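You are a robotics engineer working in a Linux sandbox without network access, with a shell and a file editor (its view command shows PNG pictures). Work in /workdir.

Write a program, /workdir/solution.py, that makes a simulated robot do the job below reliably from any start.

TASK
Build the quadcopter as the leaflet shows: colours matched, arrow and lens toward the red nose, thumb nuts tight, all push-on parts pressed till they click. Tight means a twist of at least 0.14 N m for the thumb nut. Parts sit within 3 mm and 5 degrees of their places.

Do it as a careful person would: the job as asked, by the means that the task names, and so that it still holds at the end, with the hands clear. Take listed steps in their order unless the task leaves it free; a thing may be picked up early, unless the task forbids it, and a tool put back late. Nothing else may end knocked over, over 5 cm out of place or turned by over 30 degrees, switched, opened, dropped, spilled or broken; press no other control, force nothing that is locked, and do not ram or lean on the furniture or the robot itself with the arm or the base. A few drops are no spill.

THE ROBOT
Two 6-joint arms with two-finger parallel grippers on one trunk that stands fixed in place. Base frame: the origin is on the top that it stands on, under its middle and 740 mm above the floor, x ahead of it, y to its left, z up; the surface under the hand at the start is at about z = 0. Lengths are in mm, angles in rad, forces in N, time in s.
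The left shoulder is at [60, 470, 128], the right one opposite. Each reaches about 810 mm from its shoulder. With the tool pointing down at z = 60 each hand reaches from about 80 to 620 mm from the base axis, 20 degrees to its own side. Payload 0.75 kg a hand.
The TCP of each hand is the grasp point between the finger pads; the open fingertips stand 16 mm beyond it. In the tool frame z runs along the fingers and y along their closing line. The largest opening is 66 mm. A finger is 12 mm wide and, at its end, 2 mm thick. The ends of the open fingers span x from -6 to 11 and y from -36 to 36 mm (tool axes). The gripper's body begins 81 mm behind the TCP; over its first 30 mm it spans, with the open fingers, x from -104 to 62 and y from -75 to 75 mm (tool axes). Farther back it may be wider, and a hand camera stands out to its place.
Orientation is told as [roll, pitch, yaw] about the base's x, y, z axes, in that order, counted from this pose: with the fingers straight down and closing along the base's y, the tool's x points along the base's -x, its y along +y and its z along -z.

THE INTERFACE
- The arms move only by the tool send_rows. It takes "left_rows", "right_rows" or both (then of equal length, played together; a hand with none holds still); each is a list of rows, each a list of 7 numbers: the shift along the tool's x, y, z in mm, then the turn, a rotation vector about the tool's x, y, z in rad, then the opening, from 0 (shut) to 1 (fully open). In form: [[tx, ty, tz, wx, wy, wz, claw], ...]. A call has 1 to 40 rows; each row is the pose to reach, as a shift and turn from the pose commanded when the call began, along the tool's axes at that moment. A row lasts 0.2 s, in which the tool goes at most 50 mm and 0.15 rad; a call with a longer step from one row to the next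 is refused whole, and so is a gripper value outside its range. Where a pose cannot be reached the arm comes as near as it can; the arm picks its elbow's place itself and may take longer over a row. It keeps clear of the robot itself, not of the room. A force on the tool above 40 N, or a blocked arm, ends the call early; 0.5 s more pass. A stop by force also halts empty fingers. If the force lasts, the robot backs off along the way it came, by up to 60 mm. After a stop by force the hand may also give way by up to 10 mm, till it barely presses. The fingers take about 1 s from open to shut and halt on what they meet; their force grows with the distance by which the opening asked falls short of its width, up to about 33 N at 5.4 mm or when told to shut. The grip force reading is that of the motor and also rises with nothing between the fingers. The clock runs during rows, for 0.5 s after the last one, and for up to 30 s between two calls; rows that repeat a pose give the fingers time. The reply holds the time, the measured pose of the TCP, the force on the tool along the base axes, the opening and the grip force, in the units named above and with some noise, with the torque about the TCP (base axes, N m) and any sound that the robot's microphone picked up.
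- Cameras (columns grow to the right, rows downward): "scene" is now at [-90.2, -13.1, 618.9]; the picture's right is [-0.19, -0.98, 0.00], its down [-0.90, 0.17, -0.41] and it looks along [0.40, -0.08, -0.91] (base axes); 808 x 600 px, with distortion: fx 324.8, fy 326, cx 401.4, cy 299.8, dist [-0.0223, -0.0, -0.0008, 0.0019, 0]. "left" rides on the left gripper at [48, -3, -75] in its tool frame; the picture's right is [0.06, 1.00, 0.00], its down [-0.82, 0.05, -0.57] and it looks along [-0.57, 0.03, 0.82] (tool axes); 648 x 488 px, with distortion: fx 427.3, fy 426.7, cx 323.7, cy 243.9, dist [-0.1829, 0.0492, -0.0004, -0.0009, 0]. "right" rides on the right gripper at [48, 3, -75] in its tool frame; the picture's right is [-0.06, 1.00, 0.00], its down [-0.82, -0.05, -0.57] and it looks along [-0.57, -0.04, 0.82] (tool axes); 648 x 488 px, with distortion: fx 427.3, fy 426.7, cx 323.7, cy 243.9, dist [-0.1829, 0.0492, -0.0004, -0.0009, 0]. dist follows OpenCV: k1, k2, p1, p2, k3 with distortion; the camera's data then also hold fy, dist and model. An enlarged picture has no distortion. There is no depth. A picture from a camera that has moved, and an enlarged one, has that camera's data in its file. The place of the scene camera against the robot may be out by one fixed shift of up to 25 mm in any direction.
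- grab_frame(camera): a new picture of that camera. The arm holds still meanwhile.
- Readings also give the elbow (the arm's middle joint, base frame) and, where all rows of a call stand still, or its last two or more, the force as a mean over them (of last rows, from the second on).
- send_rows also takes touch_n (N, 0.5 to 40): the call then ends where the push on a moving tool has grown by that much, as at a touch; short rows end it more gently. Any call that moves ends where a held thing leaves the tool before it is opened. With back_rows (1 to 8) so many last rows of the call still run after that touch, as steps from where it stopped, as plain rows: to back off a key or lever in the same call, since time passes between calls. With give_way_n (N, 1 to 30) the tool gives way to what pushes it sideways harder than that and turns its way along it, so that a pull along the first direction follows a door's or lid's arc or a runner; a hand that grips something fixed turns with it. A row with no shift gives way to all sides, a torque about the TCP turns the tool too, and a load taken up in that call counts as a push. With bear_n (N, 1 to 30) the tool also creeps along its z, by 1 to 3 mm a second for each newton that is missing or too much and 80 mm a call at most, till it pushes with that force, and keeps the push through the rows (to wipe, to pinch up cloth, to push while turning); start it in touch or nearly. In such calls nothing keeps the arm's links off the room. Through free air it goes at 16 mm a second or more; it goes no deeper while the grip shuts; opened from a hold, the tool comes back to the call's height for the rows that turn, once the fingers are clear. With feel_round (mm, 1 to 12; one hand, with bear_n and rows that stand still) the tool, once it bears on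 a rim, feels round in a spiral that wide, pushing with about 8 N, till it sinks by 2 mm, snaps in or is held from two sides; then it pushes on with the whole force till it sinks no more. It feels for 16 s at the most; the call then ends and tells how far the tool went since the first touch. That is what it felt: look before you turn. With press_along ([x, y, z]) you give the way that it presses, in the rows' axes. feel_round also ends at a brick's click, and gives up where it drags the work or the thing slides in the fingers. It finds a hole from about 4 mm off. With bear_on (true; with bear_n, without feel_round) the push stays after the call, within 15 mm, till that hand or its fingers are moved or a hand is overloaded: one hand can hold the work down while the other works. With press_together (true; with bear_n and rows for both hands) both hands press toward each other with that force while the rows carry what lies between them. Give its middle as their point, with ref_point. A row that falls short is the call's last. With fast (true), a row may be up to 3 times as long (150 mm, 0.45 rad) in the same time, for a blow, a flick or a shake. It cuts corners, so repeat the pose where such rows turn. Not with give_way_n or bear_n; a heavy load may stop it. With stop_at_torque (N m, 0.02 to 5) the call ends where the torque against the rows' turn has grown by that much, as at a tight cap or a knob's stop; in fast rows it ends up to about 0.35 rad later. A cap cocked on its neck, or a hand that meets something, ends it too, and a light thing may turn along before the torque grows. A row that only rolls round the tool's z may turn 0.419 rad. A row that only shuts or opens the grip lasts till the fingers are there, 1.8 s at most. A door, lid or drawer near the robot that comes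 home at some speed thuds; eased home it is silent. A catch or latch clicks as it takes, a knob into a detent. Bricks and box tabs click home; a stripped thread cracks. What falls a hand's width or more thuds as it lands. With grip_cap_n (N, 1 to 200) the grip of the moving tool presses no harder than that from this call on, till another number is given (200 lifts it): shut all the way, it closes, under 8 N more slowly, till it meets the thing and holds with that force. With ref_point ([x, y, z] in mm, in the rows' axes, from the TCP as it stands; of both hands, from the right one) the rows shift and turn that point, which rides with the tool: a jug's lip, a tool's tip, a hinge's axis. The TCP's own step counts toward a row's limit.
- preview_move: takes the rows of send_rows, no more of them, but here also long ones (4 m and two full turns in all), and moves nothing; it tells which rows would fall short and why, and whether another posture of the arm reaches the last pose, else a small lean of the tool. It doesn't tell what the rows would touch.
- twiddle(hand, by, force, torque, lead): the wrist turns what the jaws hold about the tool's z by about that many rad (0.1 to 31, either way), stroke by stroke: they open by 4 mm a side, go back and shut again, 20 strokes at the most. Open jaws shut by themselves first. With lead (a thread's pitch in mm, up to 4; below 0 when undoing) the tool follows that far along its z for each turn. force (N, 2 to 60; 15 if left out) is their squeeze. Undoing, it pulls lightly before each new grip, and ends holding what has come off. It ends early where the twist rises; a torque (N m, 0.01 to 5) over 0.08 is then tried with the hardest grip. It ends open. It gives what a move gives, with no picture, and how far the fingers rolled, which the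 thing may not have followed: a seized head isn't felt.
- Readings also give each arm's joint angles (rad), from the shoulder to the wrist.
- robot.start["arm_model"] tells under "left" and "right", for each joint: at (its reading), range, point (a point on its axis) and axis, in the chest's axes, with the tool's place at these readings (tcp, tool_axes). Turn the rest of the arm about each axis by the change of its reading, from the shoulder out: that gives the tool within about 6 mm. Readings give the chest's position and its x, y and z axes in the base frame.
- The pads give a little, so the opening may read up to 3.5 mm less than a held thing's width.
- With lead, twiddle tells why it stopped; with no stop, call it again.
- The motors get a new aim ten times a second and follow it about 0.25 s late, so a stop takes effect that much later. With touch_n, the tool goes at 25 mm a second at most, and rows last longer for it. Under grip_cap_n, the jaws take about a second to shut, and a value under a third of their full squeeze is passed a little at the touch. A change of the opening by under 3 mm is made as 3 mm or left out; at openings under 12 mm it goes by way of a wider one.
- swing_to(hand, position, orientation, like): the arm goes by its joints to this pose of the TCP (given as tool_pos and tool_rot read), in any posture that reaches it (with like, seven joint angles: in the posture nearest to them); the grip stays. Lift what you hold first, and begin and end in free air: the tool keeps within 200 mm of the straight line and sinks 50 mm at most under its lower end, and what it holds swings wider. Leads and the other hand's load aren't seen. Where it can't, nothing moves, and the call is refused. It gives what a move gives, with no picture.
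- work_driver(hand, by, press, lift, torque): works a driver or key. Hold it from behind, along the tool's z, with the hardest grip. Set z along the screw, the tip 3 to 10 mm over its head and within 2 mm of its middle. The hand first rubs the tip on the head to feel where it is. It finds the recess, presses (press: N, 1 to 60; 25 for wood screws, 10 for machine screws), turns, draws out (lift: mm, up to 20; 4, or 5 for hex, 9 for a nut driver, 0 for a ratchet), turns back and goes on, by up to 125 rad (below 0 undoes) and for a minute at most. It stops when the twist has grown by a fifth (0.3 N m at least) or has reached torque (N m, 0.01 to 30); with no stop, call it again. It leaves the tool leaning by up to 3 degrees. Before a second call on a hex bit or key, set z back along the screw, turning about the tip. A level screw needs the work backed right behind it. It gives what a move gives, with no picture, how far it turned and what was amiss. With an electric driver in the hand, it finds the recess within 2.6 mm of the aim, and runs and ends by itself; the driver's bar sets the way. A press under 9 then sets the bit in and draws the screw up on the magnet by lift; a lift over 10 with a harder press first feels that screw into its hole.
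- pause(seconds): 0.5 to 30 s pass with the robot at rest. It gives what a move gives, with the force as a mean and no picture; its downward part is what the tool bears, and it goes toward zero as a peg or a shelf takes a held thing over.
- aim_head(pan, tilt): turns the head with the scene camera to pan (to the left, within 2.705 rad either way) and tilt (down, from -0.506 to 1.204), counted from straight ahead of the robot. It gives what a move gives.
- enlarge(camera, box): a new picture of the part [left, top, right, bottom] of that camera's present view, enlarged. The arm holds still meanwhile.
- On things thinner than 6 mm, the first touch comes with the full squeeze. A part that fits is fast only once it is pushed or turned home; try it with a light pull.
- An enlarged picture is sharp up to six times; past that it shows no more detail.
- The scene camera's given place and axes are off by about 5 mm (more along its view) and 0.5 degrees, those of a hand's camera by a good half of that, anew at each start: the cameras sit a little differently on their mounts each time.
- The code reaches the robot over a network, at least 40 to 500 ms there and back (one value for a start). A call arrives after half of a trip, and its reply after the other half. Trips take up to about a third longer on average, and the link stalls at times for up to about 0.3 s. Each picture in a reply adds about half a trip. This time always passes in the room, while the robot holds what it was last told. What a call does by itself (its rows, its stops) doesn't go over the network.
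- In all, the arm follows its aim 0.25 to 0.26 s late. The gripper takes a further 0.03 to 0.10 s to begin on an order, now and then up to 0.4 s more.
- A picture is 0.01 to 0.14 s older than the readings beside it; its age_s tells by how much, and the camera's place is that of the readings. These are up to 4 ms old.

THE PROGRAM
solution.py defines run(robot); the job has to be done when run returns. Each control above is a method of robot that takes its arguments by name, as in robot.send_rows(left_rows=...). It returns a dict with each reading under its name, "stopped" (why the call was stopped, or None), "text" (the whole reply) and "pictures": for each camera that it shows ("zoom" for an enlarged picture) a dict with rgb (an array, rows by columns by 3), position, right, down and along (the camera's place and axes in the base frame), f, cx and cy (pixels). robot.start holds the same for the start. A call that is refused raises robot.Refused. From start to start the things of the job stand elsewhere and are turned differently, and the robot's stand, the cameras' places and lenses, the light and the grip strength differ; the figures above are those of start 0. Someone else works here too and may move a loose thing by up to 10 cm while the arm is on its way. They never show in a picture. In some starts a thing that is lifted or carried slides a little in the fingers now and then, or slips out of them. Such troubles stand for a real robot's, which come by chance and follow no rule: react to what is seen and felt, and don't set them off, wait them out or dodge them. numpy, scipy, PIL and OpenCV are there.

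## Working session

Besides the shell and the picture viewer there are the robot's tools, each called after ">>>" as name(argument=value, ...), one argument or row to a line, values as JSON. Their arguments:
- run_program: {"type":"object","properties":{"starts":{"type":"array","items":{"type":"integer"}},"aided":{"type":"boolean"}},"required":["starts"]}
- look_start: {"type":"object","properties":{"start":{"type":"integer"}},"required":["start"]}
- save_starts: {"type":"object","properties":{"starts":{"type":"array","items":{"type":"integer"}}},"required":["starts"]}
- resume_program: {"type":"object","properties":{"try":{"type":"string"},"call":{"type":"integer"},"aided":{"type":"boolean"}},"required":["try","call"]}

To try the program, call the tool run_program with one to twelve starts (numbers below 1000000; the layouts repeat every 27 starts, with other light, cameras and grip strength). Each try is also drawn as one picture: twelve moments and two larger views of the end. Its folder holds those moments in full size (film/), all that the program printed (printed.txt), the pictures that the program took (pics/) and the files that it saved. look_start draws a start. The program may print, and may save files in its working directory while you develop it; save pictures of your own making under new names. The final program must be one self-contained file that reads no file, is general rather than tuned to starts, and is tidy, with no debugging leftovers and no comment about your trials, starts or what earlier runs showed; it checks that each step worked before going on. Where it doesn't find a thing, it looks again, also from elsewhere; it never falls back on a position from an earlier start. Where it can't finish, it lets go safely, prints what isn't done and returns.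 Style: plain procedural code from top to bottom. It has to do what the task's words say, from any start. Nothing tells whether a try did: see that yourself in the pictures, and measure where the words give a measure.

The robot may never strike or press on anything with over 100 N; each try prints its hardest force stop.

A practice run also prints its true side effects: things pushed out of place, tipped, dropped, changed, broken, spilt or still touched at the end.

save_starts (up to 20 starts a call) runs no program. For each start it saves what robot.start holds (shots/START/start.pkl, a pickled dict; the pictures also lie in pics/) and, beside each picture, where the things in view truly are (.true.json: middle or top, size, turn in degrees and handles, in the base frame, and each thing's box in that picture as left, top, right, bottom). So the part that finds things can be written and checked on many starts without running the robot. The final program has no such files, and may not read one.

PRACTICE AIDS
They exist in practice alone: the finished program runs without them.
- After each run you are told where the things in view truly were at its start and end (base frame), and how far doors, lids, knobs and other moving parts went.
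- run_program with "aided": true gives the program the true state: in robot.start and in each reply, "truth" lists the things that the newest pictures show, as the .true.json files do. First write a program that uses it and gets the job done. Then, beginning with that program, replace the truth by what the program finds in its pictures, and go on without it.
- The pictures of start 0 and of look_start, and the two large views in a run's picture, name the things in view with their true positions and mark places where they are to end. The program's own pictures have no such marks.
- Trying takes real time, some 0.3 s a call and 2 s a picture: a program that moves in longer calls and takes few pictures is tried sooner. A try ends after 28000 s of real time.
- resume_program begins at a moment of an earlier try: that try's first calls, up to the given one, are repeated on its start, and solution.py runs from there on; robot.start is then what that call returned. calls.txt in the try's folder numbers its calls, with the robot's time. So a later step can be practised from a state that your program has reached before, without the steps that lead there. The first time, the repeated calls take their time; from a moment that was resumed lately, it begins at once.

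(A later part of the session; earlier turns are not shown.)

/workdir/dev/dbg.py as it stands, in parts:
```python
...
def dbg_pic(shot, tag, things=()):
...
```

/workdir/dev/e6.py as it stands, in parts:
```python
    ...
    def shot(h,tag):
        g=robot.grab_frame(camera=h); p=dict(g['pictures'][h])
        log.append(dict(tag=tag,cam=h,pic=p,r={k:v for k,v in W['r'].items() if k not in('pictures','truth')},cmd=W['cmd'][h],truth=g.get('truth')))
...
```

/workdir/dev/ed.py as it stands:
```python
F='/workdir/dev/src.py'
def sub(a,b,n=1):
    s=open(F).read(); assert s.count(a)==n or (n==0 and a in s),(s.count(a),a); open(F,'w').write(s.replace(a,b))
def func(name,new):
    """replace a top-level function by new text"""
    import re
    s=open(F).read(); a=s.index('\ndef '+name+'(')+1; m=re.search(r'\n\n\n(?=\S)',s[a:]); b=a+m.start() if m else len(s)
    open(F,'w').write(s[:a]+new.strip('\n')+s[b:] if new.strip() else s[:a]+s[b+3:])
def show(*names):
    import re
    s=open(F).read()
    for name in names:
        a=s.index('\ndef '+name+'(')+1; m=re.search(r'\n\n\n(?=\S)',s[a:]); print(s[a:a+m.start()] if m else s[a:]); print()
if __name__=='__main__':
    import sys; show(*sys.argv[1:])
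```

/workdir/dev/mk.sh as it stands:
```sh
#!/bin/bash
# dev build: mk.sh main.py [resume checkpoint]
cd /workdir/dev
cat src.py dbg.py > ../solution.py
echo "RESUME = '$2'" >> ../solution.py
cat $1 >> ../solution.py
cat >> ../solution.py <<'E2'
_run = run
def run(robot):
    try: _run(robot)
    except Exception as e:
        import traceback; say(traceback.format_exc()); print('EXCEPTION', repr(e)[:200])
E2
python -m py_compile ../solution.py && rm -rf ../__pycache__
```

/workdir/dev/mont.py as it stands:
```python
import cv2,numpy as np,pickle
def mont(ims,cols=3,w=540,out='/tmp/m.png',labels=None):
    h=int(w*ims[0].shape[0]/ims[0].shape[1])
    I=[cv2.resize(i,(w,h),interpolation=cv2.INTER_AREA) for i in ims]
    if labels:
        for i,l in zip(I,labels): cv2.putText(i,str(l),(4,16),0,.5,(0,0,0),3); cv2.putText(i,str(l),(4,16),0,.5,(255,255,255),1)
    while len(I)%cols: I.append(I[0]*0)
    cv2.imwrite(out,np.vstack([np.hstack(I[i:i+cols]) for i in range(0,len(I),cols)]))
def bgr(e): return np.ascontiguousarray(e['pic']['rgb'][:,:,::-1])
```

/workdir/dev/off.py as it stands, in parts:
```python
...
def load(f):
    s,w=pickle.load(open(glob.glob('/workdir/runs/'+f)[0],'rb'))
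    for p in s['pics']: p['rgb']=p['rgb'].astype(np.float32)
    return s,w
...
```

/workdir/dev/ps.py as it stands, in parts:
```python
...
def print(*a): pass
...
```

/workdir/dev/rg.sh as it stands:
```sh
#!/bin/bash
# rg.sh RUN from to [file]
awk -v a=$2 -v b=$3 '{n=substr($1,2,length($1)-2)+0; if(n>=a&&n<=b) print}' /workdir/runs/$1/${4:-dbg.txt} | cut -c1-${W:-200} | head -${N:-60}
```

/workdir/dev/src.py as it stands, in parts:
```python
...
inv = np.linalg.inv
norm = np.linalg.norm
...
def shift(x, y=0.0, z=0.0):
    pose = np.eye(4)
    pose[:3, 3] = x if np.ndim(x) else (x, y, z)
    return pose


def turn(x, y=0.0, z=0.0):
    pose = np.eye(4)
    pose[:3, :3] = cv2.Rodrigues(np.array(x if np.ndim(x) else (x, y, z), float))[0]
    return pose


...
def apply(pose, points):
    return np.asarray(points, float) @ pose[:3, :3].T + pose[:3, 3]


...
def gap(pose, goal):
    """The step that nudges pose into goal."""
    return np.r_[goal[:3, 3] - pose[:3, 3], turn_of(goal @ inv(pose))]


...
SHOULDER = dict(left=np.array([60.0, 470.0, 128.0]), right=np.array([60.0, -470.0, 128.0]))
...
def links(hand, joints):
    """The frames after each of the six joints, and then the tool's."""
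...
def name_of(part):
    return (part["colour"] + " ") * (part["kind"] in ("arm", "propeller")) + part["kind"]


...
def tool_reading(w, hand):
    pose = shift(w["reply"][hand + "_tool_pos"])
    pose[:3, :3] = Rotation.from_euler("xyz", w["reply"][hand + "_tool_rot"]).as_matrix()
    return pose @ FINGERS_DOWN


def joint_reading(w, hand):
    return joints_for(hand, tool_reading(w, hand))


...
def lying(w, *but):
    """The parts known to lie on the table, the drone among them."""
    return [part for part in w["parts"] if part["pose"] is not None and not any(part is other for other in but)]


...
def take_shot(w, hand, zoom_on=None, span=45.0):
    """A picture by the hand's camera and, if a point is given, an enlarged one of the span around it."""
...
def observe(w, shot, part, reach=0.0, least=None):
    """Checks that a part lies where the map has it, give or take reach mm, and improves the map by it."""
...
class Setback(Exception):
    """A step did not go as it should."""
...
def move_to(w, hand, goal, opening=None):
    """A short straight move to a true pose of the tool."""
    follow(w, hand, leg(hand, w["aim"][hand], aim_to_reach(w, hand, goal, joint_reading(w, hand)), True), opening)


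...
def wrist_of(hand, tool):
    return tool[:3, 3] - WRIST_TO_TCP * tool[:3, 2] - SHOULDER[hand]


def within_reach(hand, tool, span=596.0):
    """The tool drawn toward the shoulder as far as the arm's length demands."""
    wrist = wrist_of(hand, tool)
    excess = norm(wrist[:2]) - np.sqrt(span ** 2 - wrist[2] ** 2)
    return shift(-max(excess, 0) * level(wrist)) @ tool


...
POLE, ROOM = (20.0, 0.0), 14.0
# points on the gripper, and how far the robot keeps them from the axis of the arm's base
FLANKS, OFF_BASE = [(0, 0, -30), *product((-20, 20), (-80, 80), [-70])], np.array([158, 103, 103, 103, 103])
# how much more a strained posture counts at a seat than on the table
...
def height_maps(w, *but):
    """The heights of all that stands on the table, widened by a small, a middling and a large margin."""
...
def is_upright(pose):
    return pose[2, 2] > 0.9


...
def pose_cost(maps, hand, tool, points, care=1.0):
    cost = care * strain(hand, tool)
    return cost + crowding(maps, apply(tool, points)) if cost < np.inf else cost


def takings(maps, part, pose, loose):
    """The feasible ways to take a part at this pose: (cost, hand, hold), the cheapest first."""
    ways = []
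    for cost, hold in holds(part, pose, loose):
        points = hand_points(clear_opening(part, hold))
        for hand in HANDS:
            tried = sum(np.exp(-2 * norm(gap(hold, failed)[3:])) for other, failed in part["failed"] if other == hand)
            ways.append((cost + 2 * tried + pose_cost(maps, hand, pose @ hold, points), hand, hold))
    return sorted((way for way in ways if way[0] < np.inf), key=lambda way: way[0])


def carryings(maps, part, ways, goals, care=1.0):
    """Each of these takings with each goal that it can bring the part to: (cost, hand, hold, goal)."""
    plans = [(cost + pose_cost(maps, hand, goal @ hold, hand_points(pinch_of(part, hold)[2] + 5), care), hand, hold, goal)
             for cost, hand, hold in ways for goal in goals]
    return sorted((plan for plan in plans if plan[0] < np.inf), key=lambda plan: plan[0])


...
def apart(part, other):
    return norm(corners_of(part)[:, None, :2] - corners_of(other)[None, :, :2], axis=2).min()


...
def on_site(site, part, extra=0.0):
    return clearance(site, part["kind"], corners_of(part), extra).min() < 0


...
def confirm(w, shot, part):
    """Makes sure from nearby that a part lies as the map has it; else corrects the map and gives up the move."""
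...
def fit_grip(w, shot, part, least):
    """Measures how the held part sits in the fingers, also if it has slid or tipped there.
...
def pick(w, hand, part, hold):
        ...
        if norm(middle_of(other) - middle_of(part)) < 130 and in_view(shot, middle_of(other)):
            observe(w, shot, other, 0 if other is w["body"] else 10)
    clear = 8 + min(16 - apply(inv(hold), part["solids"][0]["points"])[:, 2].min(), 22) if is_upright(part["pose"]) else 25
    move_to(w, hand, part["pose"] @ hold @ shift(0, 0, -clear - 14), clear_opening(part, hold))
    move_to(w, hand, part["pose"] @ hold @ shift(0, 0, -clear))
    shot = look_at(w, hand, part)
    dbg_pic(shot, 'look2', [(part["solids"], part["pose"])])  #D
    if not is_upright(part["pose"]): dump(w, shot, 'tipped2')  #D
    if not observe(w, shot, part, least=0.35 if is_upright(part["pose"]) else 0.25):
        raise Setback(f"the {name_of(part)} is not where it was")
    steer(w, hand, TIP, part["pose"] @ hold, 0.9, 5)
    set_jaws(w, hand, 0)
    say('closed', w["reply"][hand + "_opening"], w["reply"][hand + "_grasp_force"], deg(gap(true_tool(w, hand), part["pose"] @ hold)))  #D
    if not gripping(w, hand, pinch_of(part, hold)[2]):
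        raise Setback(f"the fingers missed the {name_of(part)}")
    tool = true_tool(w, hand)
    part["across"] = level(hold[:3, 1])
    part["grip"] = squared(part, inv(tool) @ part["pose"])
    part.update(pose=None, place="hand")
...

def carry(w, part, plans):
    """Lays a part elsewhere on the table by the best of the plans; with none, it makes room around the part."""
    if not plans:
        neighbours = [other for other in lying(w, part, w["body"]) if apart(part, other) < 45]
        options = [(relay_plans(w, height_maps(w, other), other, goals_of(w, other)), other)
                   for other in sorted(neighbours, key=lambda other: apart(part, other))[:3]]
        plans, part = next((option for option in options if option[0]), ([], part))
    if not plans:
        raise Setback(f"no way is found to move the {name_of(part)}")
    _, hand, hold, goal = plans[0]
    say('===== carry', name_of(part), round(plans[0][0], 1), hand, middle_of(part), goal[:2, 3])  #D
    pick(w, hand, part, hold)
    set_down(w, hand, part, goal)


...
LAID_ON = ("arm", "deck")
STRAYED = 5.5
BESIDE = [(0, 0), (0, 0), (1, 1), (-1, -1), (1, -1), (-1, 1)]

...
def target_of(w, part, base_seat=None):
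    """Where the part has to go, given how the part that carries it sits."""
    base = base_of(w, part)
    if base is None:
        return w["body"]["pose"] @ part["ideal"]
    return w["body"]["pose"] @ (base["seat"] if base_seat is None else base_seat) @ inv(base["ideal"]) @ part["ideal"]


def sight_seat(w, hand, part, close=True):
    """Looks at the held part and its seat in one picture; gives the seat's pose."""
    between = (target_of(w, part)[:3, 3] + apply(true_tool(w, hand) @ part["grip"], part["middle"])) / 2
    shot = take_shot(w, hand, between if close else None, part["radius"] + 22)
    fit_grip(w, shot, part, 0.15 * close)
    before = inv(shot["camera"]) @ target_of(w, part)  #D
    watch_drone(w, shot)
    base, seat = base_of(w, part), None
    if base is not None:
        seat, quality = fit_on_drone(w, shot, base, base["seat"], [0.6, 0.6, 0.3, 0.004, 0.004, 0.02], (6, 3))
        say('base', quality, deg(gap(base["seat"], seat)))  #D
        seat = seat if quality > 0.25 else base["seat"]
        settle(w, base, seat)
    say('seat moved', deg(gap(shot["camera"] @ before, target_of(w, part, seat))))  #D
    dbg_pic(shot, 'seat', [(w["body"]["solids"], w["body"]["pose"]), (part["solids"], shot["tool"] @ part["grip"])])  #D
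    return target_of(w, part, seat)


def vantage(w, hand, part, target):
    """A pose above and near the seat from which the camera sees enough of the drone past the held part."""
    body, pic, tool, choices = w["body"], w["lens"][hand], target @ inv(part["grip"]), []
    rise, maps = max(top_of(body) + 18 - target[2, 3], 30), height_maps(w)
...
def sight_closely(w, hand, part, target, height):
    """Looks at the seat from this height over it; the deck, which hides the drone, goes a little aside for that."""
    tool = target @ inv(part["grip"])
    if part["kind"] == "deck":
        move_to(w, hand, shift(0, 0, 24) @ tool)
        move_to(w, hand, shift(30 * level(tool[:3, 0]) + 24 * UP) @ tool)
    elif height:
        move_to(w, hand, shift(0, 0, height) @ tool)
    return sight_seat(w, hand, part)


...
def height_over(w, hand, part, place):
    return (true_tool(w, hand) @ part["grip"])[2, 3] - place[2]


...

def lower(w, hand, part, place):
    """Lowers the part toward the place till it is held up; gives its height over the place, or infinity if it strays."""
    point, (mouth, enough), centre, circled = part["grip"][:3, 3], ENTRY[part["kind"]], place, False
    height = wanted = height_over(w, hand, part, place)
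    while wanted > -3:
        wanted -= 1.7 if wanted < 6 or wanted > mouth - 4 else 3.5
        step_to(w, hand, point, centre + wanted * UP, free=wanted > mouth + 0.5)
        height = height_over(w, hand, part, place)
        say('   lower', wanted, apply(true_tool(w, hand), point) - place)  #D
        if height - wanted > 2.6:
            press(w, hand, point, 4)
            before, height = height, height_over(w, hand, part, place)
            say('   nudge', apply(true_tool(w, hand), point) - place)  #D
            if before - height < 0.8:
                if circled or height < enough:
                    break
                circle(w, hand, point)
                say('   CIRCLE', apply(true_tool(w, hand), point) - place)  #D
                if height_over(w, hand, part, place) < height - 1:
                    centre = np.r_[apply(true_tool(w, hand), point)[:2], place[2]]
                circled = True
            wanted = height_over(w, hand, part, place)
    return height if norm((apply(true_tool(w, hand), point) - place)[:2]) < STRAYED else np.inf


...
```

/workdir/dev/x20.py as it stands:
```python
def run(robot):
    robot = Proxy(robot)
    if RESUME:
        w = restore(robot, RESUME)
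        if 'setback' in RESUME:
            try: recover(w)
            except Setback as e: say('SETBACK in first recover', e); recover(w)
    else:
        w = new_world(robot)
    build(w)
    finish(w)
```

View /tmp/m.png

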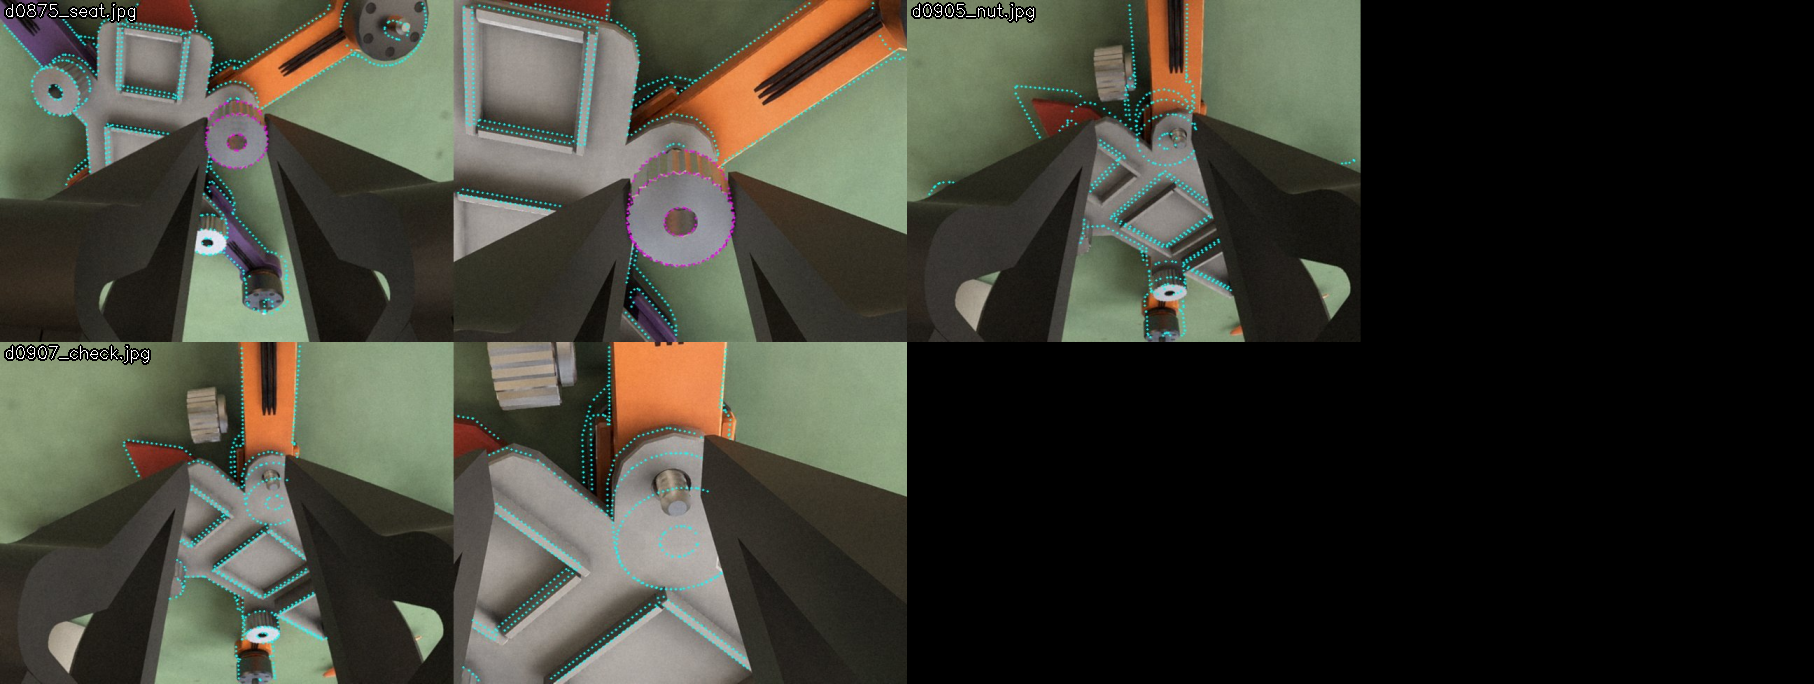

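```bash
cd /workdir/dev; f(){ echo "--- $1"; ./rg.sh $1 $2 $3 | grep -v CHECKPOINT | cut -c1-150 | sed 's/  */ /g'; }; f 052_start61 610 626; f 052_start64 499 505; f 052_start64 900 906;  f 052_start69 66 80; f 052_start66 290 298; f 052_start67 395 426 | grep -v -E "lower|nudge"
```

```text
--- 052_start61
[611] match nut [(0.42, -6)]
[611] observe nut 0.56 [-0.37 -0.31 -0.91 0.29 0.73 0.41]
[611] observe body 0.4 [ 0.54 0.11 0.68 -0.23 -0.7 0.04]
[615] observe nut 0.04 [ 0.3 -0.56 0.69 0.08 0.11 0.22]
[615] SETBACK nut 2 the nut is not where it was
[617] ===== fetch nut 2 1.1 right lean 0.0 [353.46 -12.66 6.44]
[622] match nut []
[622] SETBACK nut 2 the nut is not where it was
[624] ===== fetch nut 2 1.7 left lean 0.0 [348.38 42.16 6.51]
--- 052_start64
[499] match nut [(0.43, 6)]
[499] observe nut 0.57 [ 0.87 0.39 0.43 -0.43 -0.01 2.81]
[499] observe nut 0.83 [ 0.41 -0.2 -0.14 -0.92 1.01 3.09]
[503] observe nut 0.02 [-0.52 0.13 -0.32 -0.02 0.04 0.05]
[503] SETBACK nut 1 the nut is not where it was
[505] ===== fetch nut 1 0.7 right lean 0.0 [ 299.82 -438.57 6.49]
--- 052_start64
[904] match nut []
[904] SETBACK nut 3 the nut is not where it was
--- 052_start69
[66] match battery [(0.92, 37)]
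[66] observe battery 0.95 [ 1.36 -1.6 1.38 -0.03 -0.39 -0.24]
[66] observe antenna 0.84 [ 1.15 -1.44 -0.04 -0.47 -0.47 -0.2 ]
[70] observe battery 0.0 [ 0.07 -0.11 -0.06 0.01 0.01 0.02]
[70] SETBACK arm 0 the battery is not where it was
[72] ===== carry battery 0.0 right [183.45 10.99 12.93] [ 230. -180.]
[76] match battery []
[76] SETBACK arm 0 the battery is not where it was
[78] ===== carry antenna 17.8 right [130.26 57.18 7.74] [ 132.96 -200. ]
--- 052_start66
[290] lower -2.01 [1.8 0.04 1.74]
[291] nudge [2.4 0.26 1.3 ]
[291] ATTEMPT orange arm (0, 0) height 1.3
[292] pressed 3 -0.2 [2.6, -5.7, 9.9]
[298] observe body 0.44 [ 0.21 0.1 0.13 0.17 -1.64 -1.24]
[298] CHECK orange arm False q 0.81 off seat [-0.84 -0.7 2.81 -4.93 7.75 -2.12]
[298] SETBACK arm 3 the orange arm does not sit right
--- 052_start67
[396] grip orange arm q 0.68 1 change [-0.31 -0.12 0.52 -0.17 -2.66 0.63] open 17.0
[399] grip orange arm q 0.69 1 change [ 0.01 -0.2 0.37 0.16 2.66 0.06] open 16.8
[399] observe body 0.54 [-0.01 -1.28 -0.02 -0.64 0.35 0.22]
[399] seat moved [ 0.2 -1.37 0.19 -0.33 0.21 0.24]
[403] grip orange arm q 0.72 1 change [-0.1 0.06 -0.07 -0.06 -0.54 0.03] open 16.8
[403] observe body 0.62 [-0.62 0.25 0.92 -1.38 0.06 -0.41]
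[403] seat moved [-0.32 0.35 0.51 -0.28 0.06 -0.05]
[407] at mouth [ 0.64 -0.05 -1.01 -0.07 -0.06 0.22]
[419] ATTEMPT orange arm (0, 0) height -1.11
[420] pressed 3 0.12 [-0.7, 4.2, 5.7]
[426] observe body 0.58 [-0.37 0.18 -0. 0.49 0.38 0.05]
[426] CHECK orange arm False q 0.73 off seat [0.05 0.04 2.36 4.49 1.2 0.53]
[426] SETBACK arm 3 the orange arm does not sit right
```

```bash
cd /workdir/dev; python - <<'E'
import cv2,numpy as np
R='/workdir/runs/'
fs=['052_start61/d0611_look1','052_start61/d0615_look2','052_start64/d0499_look1','052_start64/d0503_look2','052_start69/d0066_look1','052_start69/d0070_look2','052_start66/d0298_check','052_start67/d0426_check']
ims=[]
for f in fs:
    I=cv2.imread(R+f+'.jpg'); I=cv2.resize(I,(800,301),interpolation=cv2.INTER_AREA); cv2.putText(I,f,(3,14),0,.5,(0,0,255),1); ims.append(I)
cv2.imwrite('/tmp/m.png',np.vstack([np.hstack(ims[i:i+2]) for i in range(0,8,2)]))
E
```

```text
(no output)
```

View /tmp/m.png

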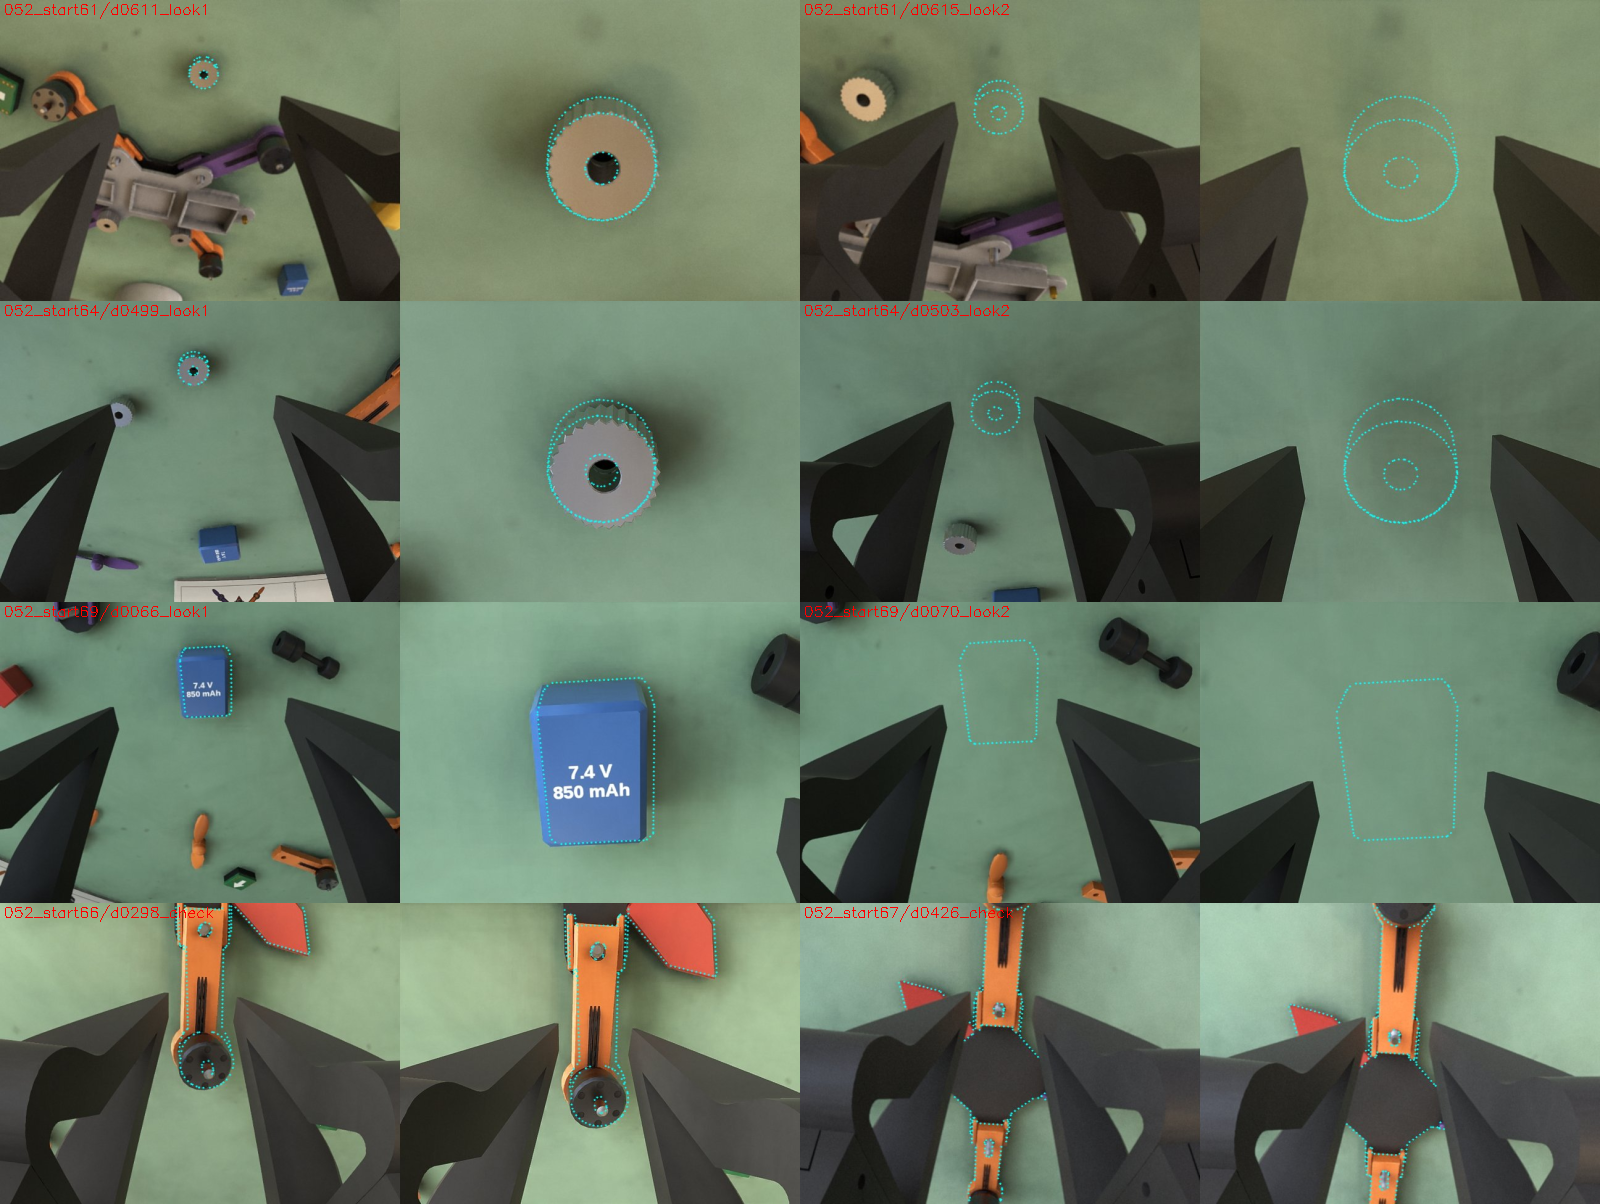

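```bash
cd /workdir/dev; grep -h "ATTEMPT nut" ../runs/04[5-9]*/dbg.txt ../runs/052*/dbg.txt | awk '{print $NF}' | sort -n | head -4 | tr '\n' ' '; cat > e21.py <<'E'
from ed import *
sub('''    if not observe(w, shot, part, least=0.35 if is_upright(part["pose"]) else 0.25):
        raise Setback(f"the {name_of(part)} is not where it was")
''','''    if not observe(w, shot, part, least=0.35 if is_upright(part["pose"]) else 0.25):
        confirm(w, shot, part)
''')
sub('''def carry(w, part, plans):''','''def shunt_plans(w, part):
    """The ways to set the drone down clear of a part that lies too close to it to be taken."""
    body, maps = w["body"], height_maps(w, w["body"])
    goals = [shift(x, y) @ body["pose"] @ turn(0, 0, yaw)
             for x, y in product(range(-100, 101, 20), repeat=2) for yaw in (0, 0.3, -0.3)]
    goals = [goal for goal in goals
             if not on_site(goal, part, ROOM) and not any(on_site(goal, other) for other in lying(w, body))]
    return carryings(maps, body, takings(maps, body, body["pose"], True), sorted(goals, key=site_cost)[:3])


def carry(w, part, plans):''')
sub('''        plans, part = next((option for option in options if option[0]), ([], part))
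''','''        plans, part = next((option for option in options if option[0]), ([], part))
    if not plans and part is not w["body"] and apart(part, w["body"]) < 45:
        plans, part = shunt_plans(w, part), w["body"]
''')
sub('''    dbg_pic(shot, 'seat', [(w["body"]["solids"], w["body"]["pose"]), (part["solids"], shot["tool"] @ part["grip"])])  #D
    return target_of(w, part, seat)
''','''    dbg_pic(shot, 'seat', [(w["body"]["solids"], w["body"]["pose"]), (part["solids"], shot["tool"] @ part["grip"])])  #D
    target = target_of(w, part, seat)
    tool = target @ inv(part["grip"])
    if norm(wrist_of(hand, tool)) > 599 or -tool[2, 2] < np.cos(0.12 if part["kind"] == "nut" else 0.6):
        raise Setback(f"the {name_of(part)} cannot reach its seat as it is held")
    return target
''')
sub('''    tool = target @ inv(part["grip"])
    if norm(wrist_of(hand, tool)) > 599 or -tool[2, 2] < np.cos(0.12 if part["kind"] == "nut" else 0.55):
        raise Setback(f"the {name_of(part)} cannot reach its seat as it is held")
    move_to(w, hand, within_reach(hand, shift(0, 0, over''','''    tool = target @ inv(part["grip"])
    move_to(w, hand, within_reach(hand, shift(0, 0, over''')
sub('''def lower(w, hand, part, place):''','''def tipped_in_fingers(w, hand, part):
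    before = part["grip"]
    fit_grip(w, take_shot(w, hand), part, 0)
    return norm(gap(before, part["grip"])[3:]) > 0.15


def lower(w, hand, part, place):''')
sub('''            wanted = height_over(w, hand, part, place)
    return height if''','''            wanted = height_over(w, hand, part, place)
        if part["kind"] == "nut" and height < BESIDE_THE_STUD:
            return np.inf
    if part["kind"] == "nut" and circled and tipped_in_fingers(w, hand, part):
        return np.inf
    return height if''')
sub('''STRAYED = 5.5
''','''# how far aside a part has strayed from its seat; how low an unturned nut comes only if it has missed its stud
STRAYED, BESIDE_THE_STUD = 5.5, 1.8
''')
E
python e21.py; ls ../runs/052_start66/ck09*; ./mk.sh x20.py /workdir/runs/052_start66/ck0914_setback.pkl
```

```text
-2.11 2.71 3.04 3.15 ../runs/052_start66/ck0907_setback.pkl
../runs/052_start66/ck0914_setback.pkl
```

>>> resume_program(
  try="052_start66",
  call=914,
)

```text
start 66: the program ran to its end; ended at 2299 s after 784 calls; force stops 0; side effects: none; picture: runs/053_start66/film.png
truly, at the start (base frame, mm): drone body middle [298.0, -19.0, 15.0], turned -4.0 degrees; motor arm middle [231.0, 262.0, 19.0], turned 76.0 degrees; motor arm middle [261.0, 378.0, 19.0], turned 95.0 degrees; motor arm middle [342.0, 220.0, 19.0], turned 108.0 degrees; motor arm middle [348.0, 383.0, 19.0], turned 83.0 degrees; top deck middle [481.0, 304.0, 7.0], turned -84.0 degrees; flight controller middle [270.0, 177.0, 7.0], turned 121.0 degrees; canopy middle [450.0, -213.0, 12.0], turned -56.0 degrees; battery pack middle [158.0, -308.0, 13.0], turned 179.0 degrees; drone camera middle [281.0, -277.0, 11.0], turned 120.0 degrees; antenna middle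 [297.0, 482.0, 8.0], turned 162.0 degrees; propeller middle [418.0, 14.0, 9.0], turned -106.0 degrees; propeller middle [415.0, -367.0, 9.0], turned 177.0 degrees; propeller middle [321.0, -147.0, 9.0], turned -49.0 degrees; propeller middle [510.0, -373.0, 9.0], turned 66.0 degrees; thumb nut middle [161.0, -365.0, 7.0], turned 23.0 degrees
truly, at the end (base frame, mm): drone body middle [220.0, 29.0, 15.0], turned -176.0 degrees; motor arm middle [274.0, 74.0, 22.0], turned 51.0 degrees; motor arm middle [280.0, -42.0, 22.0], turned -44.0 degrees; motor arm middle [167.0, -48.0, 22.0], turned -133.0 degrees; motor arm middle [160.0, 66.0, 22.0], turned 137.0 degrees; top deck middle [221.0, -6.0, 24.0], turned -176.0 degrees; canopy middle [220.0, 11.0, 33.0], turned 4.0 degrees; battery pack middle [224.0, -39.0, 34.0], turned 4.0 degrees; drone camera middle [217.0, 61.0, 32.0], turned -176.0 degrees; antenna middle [226.0, -74.0, 44.0], turned 89.0 degrees; propeller middle [292.0, 97.0, 45.0], turned -100.0 degrees; propeller middle [139.0, 86.0, 45.0], turned 107.0 degrees; propeller middle [147.0, -69.0, 45.0], turned 47.0 degrees; propeller middle [301.0, -62.0, 45.0], turned -44.0 degrees; thumb nut middle [252.0, 48.0, 27.0], turned 53.0 degrees; thumb nut middle [257.0, -20.0, 27.0], turned 67.0 degrees
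antenna: the left hand met something
antenna: the left hand met something
antenna: the left hand met something
antenna: the left hand met something
antenna: the left hand met something
antenna: the left hand met something
The quadcopter is built.
```

```bash
cd /workdir/dev; grep -E "=====|SETBACK|STOP|TEXT" ../runs/053_start66/dbg.txt | grep -vE "heard: snap'\]|torque grew" | cut -c1-330 | sed 's/  */ /g' | head -40
```

```text
[916] ===== carry body 0.0 right [211.13 -6.68 22.22] [311.12 -65.1 ]
[945] ===== carry nut 0.4 left [240.08 60.84 9.73] [ 110. -120.]
[980] ===== fetch nut 3 0.9 right lean 0.0 [ 109.55 -120.87 6.52]
[1102] ===== carry body 0.0 right [311.68 -65.95 22.11] [218. 15.]
[1130] ===== fetch controller None 0.0 left lean 0.0 [269.48 180.39 6.87]
[1171] ===== fetch canopy None 0.7 right lean 0.0 [ 451.34 -209.09 12.1 ]
[1217] ===== fetch battery None 1.2 right lean 9.74 [ 158.79 -306.42 12.9 ]
[1281] ===== fetch camera None 1.7 right lean 9.74 [ 281.82 -274.33 10.97]
[1321] ===== carry antenna 6.3 left [295.26 485.99 7.78] [430. 400.]
[1336] send_rows TEXT None ["left hand out of reach, approached as far as the arm can: row 1 (row 1: the arm would meet the robot's body; short by 4.0 mm and 0.0 rad)"]
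[1336] SETBACK antenna None the left hand met something
[1338] ===== carry antenna 8.3 left [295.53 485.91 7.81] [430. 400.]
[1349] send_rows TEXT None ["left hand out of reach, approached as far as the arm can: row 1 (row 1: the arm would meet the robot's body; short by 3.0 mm and 0.0 rad)"]
[1349] SETBACK antenna None the left hand met something
[1351] ===== carry antenna 10.3 left [295.26 485.75 7.83] [430. 400.]
[1363] send_rows TEXT None ["left hand out of reach, approached as far as the arm can: row 1 (row 1: the arm would meet the robot's body; short by 3.0 mm and 0.0 rad)"]
[1363] SETBACK antenna None the left hand met something
[1365] ===== carry antenna 12.3 left [295.13 485.76 7.84] [430. 400.]
[1377] send_rows TEXT None ["left hand out of reach, approached as far as the arm can: row 1 (row 1: the arm would meet the robot's body; short by 4.0 mm and 0.0 rad)"]
[1377] SETBACK antenna None the left hand met something
[1379] ===== carry antenna 14.3 left [295.23 485.72 7.85] [430. 400.]
[1391] send_rows TEXT None ["left hand out of reach, approached as far as the arm can: row 1 (row 1: the arm would meet the robot's body; short by 4.0 mm and 0.0 rad)"]
[1391] SETBACK antenna None the left hand met something
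[1393] ===== carry antenna 16.3 left [295.1 485.78 7.85] [430. 400.]
[1404] send_rows TEXT None ["left hand out of reach, approached as far as the arm can: row 1 (row 1: the arm would meet the robot's body; short by 4.0 mm and 0.0 rad)"]
[1404] SETBACK antenna None the left hand met something
[1406] ===== carry antenna 16.3 left [295.16 485.65 7.86] [310. 377.04]
[1435] ===== carry antenna 0.5 left [309.35 398.87 7.65] [310. 380.]
[1466] ===== fetch antenna None 1.3 left lean 9.74 [311.39 378.97 23.02]
[1508] ===== fetch purple propeller 0 5.9 right lean 20.05 [ 416.84 -364.01 8.8 ]
[1556] ===== fetch orange propeller 1 0.7 right lean 0.0 [ 190.06 -199.32 8.86]
[1603] ===== fetch purple propeller 2 0.7 right lean 0.0 [ 511.68 -368.96 8.9 ]
[1652] ===== fetch orange propeller 3 2.1 left lean 9.74 [418.95 18.15 8.88]
```

```bash
cd /workdir/dev; ./rg.sh 053_start66 1329 1336 moves.txt | cut -c1-170 | sed 's/  */ /g'; grep -h -B0 "meet the robot" ../runs/*/dbg.txt | wc -l; grep -l "meet the robot" ../runs/*/dbg.txt; cat > t53.py <<'E'
exec(open('/workdir/dev/off.py').read())
n,w=pickle.load(open('/workdir/runs/053_start66/ck1336_setback.pkl','rb'))
T=tool_reading(w,'left'); print(T, joint_reading(w,'left'), w['reply']['left_opening'], w['reply']['left_joint angles'])
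print(norm(apply(T,FLANKS)[:,:2]-SHOULDER['left'][:2],axis=1), apply(T,FLANKS))
print(wrist_of('left',T), [f[:3,3] for f in links('left',joint_reading(w,'left'))])
cam=apply(T,[(48,0,-75),(62,0,-81),(-104,0,-81),(-104,0,-111),(-104,0,-195)]); print(cam, norm(cam[:,:2]-SHOULDER['left'][:2],axis=1))
print(w['reply']['text'])
E
python t53.py
```

```text
[1329] follow move_to l tip [273.24 496.35 29.47] dq [-1. -1. -1. 1. 1. -3.] F [1.2, 2.1, 4.8] T [-0.12, 0.27, -0.15] open 27.2
[1332] step_to steer l tip [274.06 493.71 24.68] dq [-5. 3. -2. 4. 3. -0.] F [0.0, 1.8, 4.5] T [-0.16, 0.18, -0.12] open 27.2
[1332] miss [0.4 1.18 0.44]
[1333] step_to steer l tip [276.46 493.79 21.47] dq [-0. 1. -2. 1. 1. 3.] F [0.4, 1.4, 5.1] T [-0.1, 0.22, -0.16] open 27.2
[1333] miss [-0.51 -0.15 -0.32]
[1334] step_to steer l tip [276.99 492.62 17.78] dq [ 1. -2. -1. 4. 5. -0.] F [0.8, 1.4, 5.3] T [-0.15, 0.24, -0.17] open 27.2
[1334] miss [ 0.45 -0.23 -0.59]
[1335] step_to steer l tip [278.97 490.88 13.32] dq [ 2. 0. 0. -4. 1. 5.] F [0.5, 1.8, 5.6] T [-0.13, 0.22, -0.15] open 27.2
[1335] miss [-0.04 0.26 -0.1 ]
[1336] step_to steer l tip [278.77 490.39 12.92] dq [ -5. -16. -4. 13. 15. -23.] F [-0.7, 0.8, 4.4] T [-0.15, 0.19, -0.14] open 27.2
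51
../runs/043_start12/dbg.txt
../runs/043_start9/dbg.txt
../runs/047_start22/dbg.txt
../runs/050_start5/dbg.txt
../runs/053_start66/dbg.txt
[[  0.93  -0.27   0.24 276.8 ]
 [ -0.21  -0.95  -0.25 489.3 ]
 [  0.3    0.18  -0.94  28.5 ]
 [  0.     0.     0.     1.  ]] [ 0.39 -0.28  2.66 -0.52  0.7  -2.11] 27.2 [-0.387, -0.278, 0.0, 2.658, 0.525, 0.695, 2.103]
[211.25 234.11 163.22 263.47 201.43] [[269.56 496.71  56.66]
 [263.09 586.47  74.  ]
 [219.46 435.2  102.57]
 [300.34 577.96  85.82]
 [256.72 426.69 114.39]]
[168.52  68.67  88.2 ] [array([ 60., 470., 128.]), array([ 60., 470., 128.]), array([ 36.28, 460.33, 432.78]), array([228.52, 538.67, 216.2 ]), array([228.52, 538.67, 216.2 ]), array([228.52, 538.67, 216.2 ]), array([276.8, 489.3,  28.5])]
[[303.4  497.6  113.07]
 [314.99 496.1  122.84]
 [160.39 531.42  73.78]
 [153.15 538.83 101.94]
 [132.87 559.56 180.77]] [244.96 256.32 117.69 115.82 115.46]
time: 1872.5
left_tool_pos: [276.8, 489.3, 28.5]
left_tool_rot: [0.188, 0.3, 2.917]
left_wrist_force: [-0.7, 0.8, 4.4]
left_ft_torque: [-0.15, 0.19, -0.14]
left_opening: 27.2
left_grasp_force: 0.1
left_joint angles: [-0.387, -0.278, 0.0, 2.658, 0.525, 0.695, 2.103]
left_elbow: [36.9, 460.9, 433.1]
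left hand out of reach, approached as far as the arm can: row 1 (row 1: the arm would meet the robot's body; short by 4.0 mm and 0.0 rad)
right_tool_pos: [337.4, -475.5, 258.6]
right_tool_rot: [-0.051, 0.007, 0.066]
right_wrist_force: [1.8, -0.3, 0.2]
right_ft_torque: [0.1, 0.03, -0.02]
right_opening: 26.8
right_grasp_force: 0.0
right_joint angles: [0.017, -0.264, 0.0, 1.751, -0.052, 1.66, -0.056]
right_elbow: [40.1, -470.0, 432.9]
left joints allow a turn about the tool's z of: [5.061, -0.873]
chest position: [0.2, -0.1, 128.2]
chest axes: [[1.0, 0.0, 0.0], [0.0, 1.0, 0.0], [0.0, 0.0, 1.0]]
head pan, tilt: [0.126, 1.086]
```

```bash
cd /workdir/dev; cat > e22.py <<'E'
from ed import *
sub('''FLANKS, OFF_BASE = [(0, 0, -30), *product((-20, 20), (-80, 80), [-70])], np.array([158, 103, 103, 103, 103])''',
'''FLANKS = [(0, 0, -30), *product((-20, 20), (-80, 80), [-70]), (-104, 0, -81), (-104, 0, -111)]
OFF_BASE = np.array([158, 103, 103, 103, 103, 120, 120])''')
sub('''ways.append((cost + 2 * tried + pose_cost(''','''ways.append((cost + 2 * tried ** 2.5 + pose_cost(''')
E
python e22.py; cat ps.py; ./mk.sh x20.py; (time python ps.py 0 3) 2>&1 | tail -20
```

```text
# planning dry run: ps.py [n perturbed per layout]
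import sys
exec(open('/workdir/dev/off.py').read())
LOG=[]
def say(*a): LOG.append(' '.join(str(np.round(x,1) if isinstance(x,(float,np.floating,np.ndarray)) else x) for x in a))
def checkpoint(*a): pass
def pick(w,hand,part,hold):
    part['failed'].append((hand,hold)); part['grip']=inv(hold); part.update(pose=None,place='hand')
def set_down(w,hand,part,goal):
    part.update(place='table',failed=[]); put_on_map(w,part,goal)
def put_on(w,kind,corner):
    hand,part=fetch(w,kind,corner); part.update(place='drone',seat=part['ideal'],fast=True); rebuild_drone(w)
    if kind=='nut' and w['jig']: w['body']['pose']=w['body']['pose']@turn(0,0,np.random.uniform(-.15,0))@shift(*np.random.uniform(-4,4,2))
def recover(w): pass
def print(*a): pass
class R: Refused=KeyError
def work(job):
    f,seed=job; w=pickle.load(open(f,'rb')); w.update(robot=R,surveyed=True,jig=seed>0); LOG.clear(); np.random.seed(seed); t0=time.time()
    if seed:
        for part in w['parts']:
            for _ in range(30):
                old=part['pose']; c=shift(middle_of(part)*(1,1,0)); d=np.random.uniform(-1,1,2)*(70 if np.random.rand()<.15 else 10)
                part['pose']=shift(*d)@c@turn(0,0,np.random.uniform(-3,3) if part['kind']!='arm' else np.random.uniform(-.3,.3))@inv(c)@old
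                m=height_maps(w,part); col,row=cells(np.vstack([apply(part['pose'],s['points']) for s in part['solids']])).T
                if not m[1][row,col].any() and min(norm(middle_of(part)[:2]-SHOULDER[h][:2]) for h in HANDS)<630 and middle_of(part)[0]>40: break
                part['pose']=old
    build(w)
    ok=all(is_done(w,*s) for s in STEPS)
    big=[l[6:60] for l in LOG if l.startswith('=====') and float([x for x in l.split() if x.replace('.','').isdigit() and '.' in x][0])>9]
    return f"{f[7:-4]} s{seed} {'ok' if ok else 'FAIL'} carries {sum('= carry' in l for l in LOG)} t {time.time()-t0:.0f} {sorted(set(l for l in LOG if 'SETBACK' in l))} {big}"
if __name__=='__main__':
    from multiprocessing import Pool
    import builtins
    cv2.setNumThreads(1)
    jobs=[(f,s) for s in range(int(sys.argv[1]),int(sys.argv[2])) for f in sorted(glob.glob('/tmp/w_'+(sys.argv[3] if len(sys.argv)>3 else '')+'*.pkl'))]
    if len(jobs)==1: builtins.print(work(jobs[0])); builtins.print('\n'.join(LOG))
    else:
        for r in Pool(2).imap(work,jobs): builtins.print(r[:330],flush=True)
012_start2 s2 ok carries 4 t 6 [] []
012_start3 s2 ok carries 10 t 10 [] ['carry controller 12.9 left [499.8 -49.6   6.7] [410. 1']
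012_start4 s2 ok carries 9 t 9 [] ['carry antenna 16.6 left [582.  266.2   7.6] [433.8 263']
012_start7 s2 ok carries 4 t 6 [] []
044_start28 s2 ok carries 8 t 8 [] []
044_start29 s2 ok carries 4 t 6 [] []
044_start30 s2 ok carries 10 t 10 [] ['carry controller 12.8 left [500.2 -48.9   6.7] [410. 1']
044_start31 s2 ok carries 9 t 10 [] ['carry antenna 16.6 left [583.2 266.8   7.6] [433.8 263']
044_start32 s2 ok carries 4 t 3 [] ['carry camera 29.0 right [ 167.  -396.9   11. ] [ 290. ']
044_start33 s2 ok carries 6 t 8 [] []
044_start35 s2 ok carries 3 t 5 [] []
044_start36 s2 ok carries 4 t 6 [] []
044_start38 s2 ok carries 5 t 7 [] ['carry antenna 16.6 left [247.1 505.8   7.7] [293.8 383']
044_start39 s2 ok carries 5 t 8 [] []
044_start41 s2 ok carries 8 t 6 [] ['carry purple arm 9.5 left [178.6 341.4  19.5] [317.5 2']
044_start42 s2 ok carries 7 t 6 [] ['carry antenna 19.6 right [124.3  48.5   7.7] [ 153.8 -']

real	3m4.940s
user	6m0.470s
sys	0m1.761s
```

```bash
cd /workdir/dev; python ps.py 3 6 > /tmp/ps.txt 2>&1; grep -c " ok " /tmp/ps.txt; grep -v " ok .*\[\] \[" /tmp/ps.txt | cut -c1-250; rm -rf ../runs/04[0-8]_*/pics ../runs/052_*/pics
```

```text
54
```

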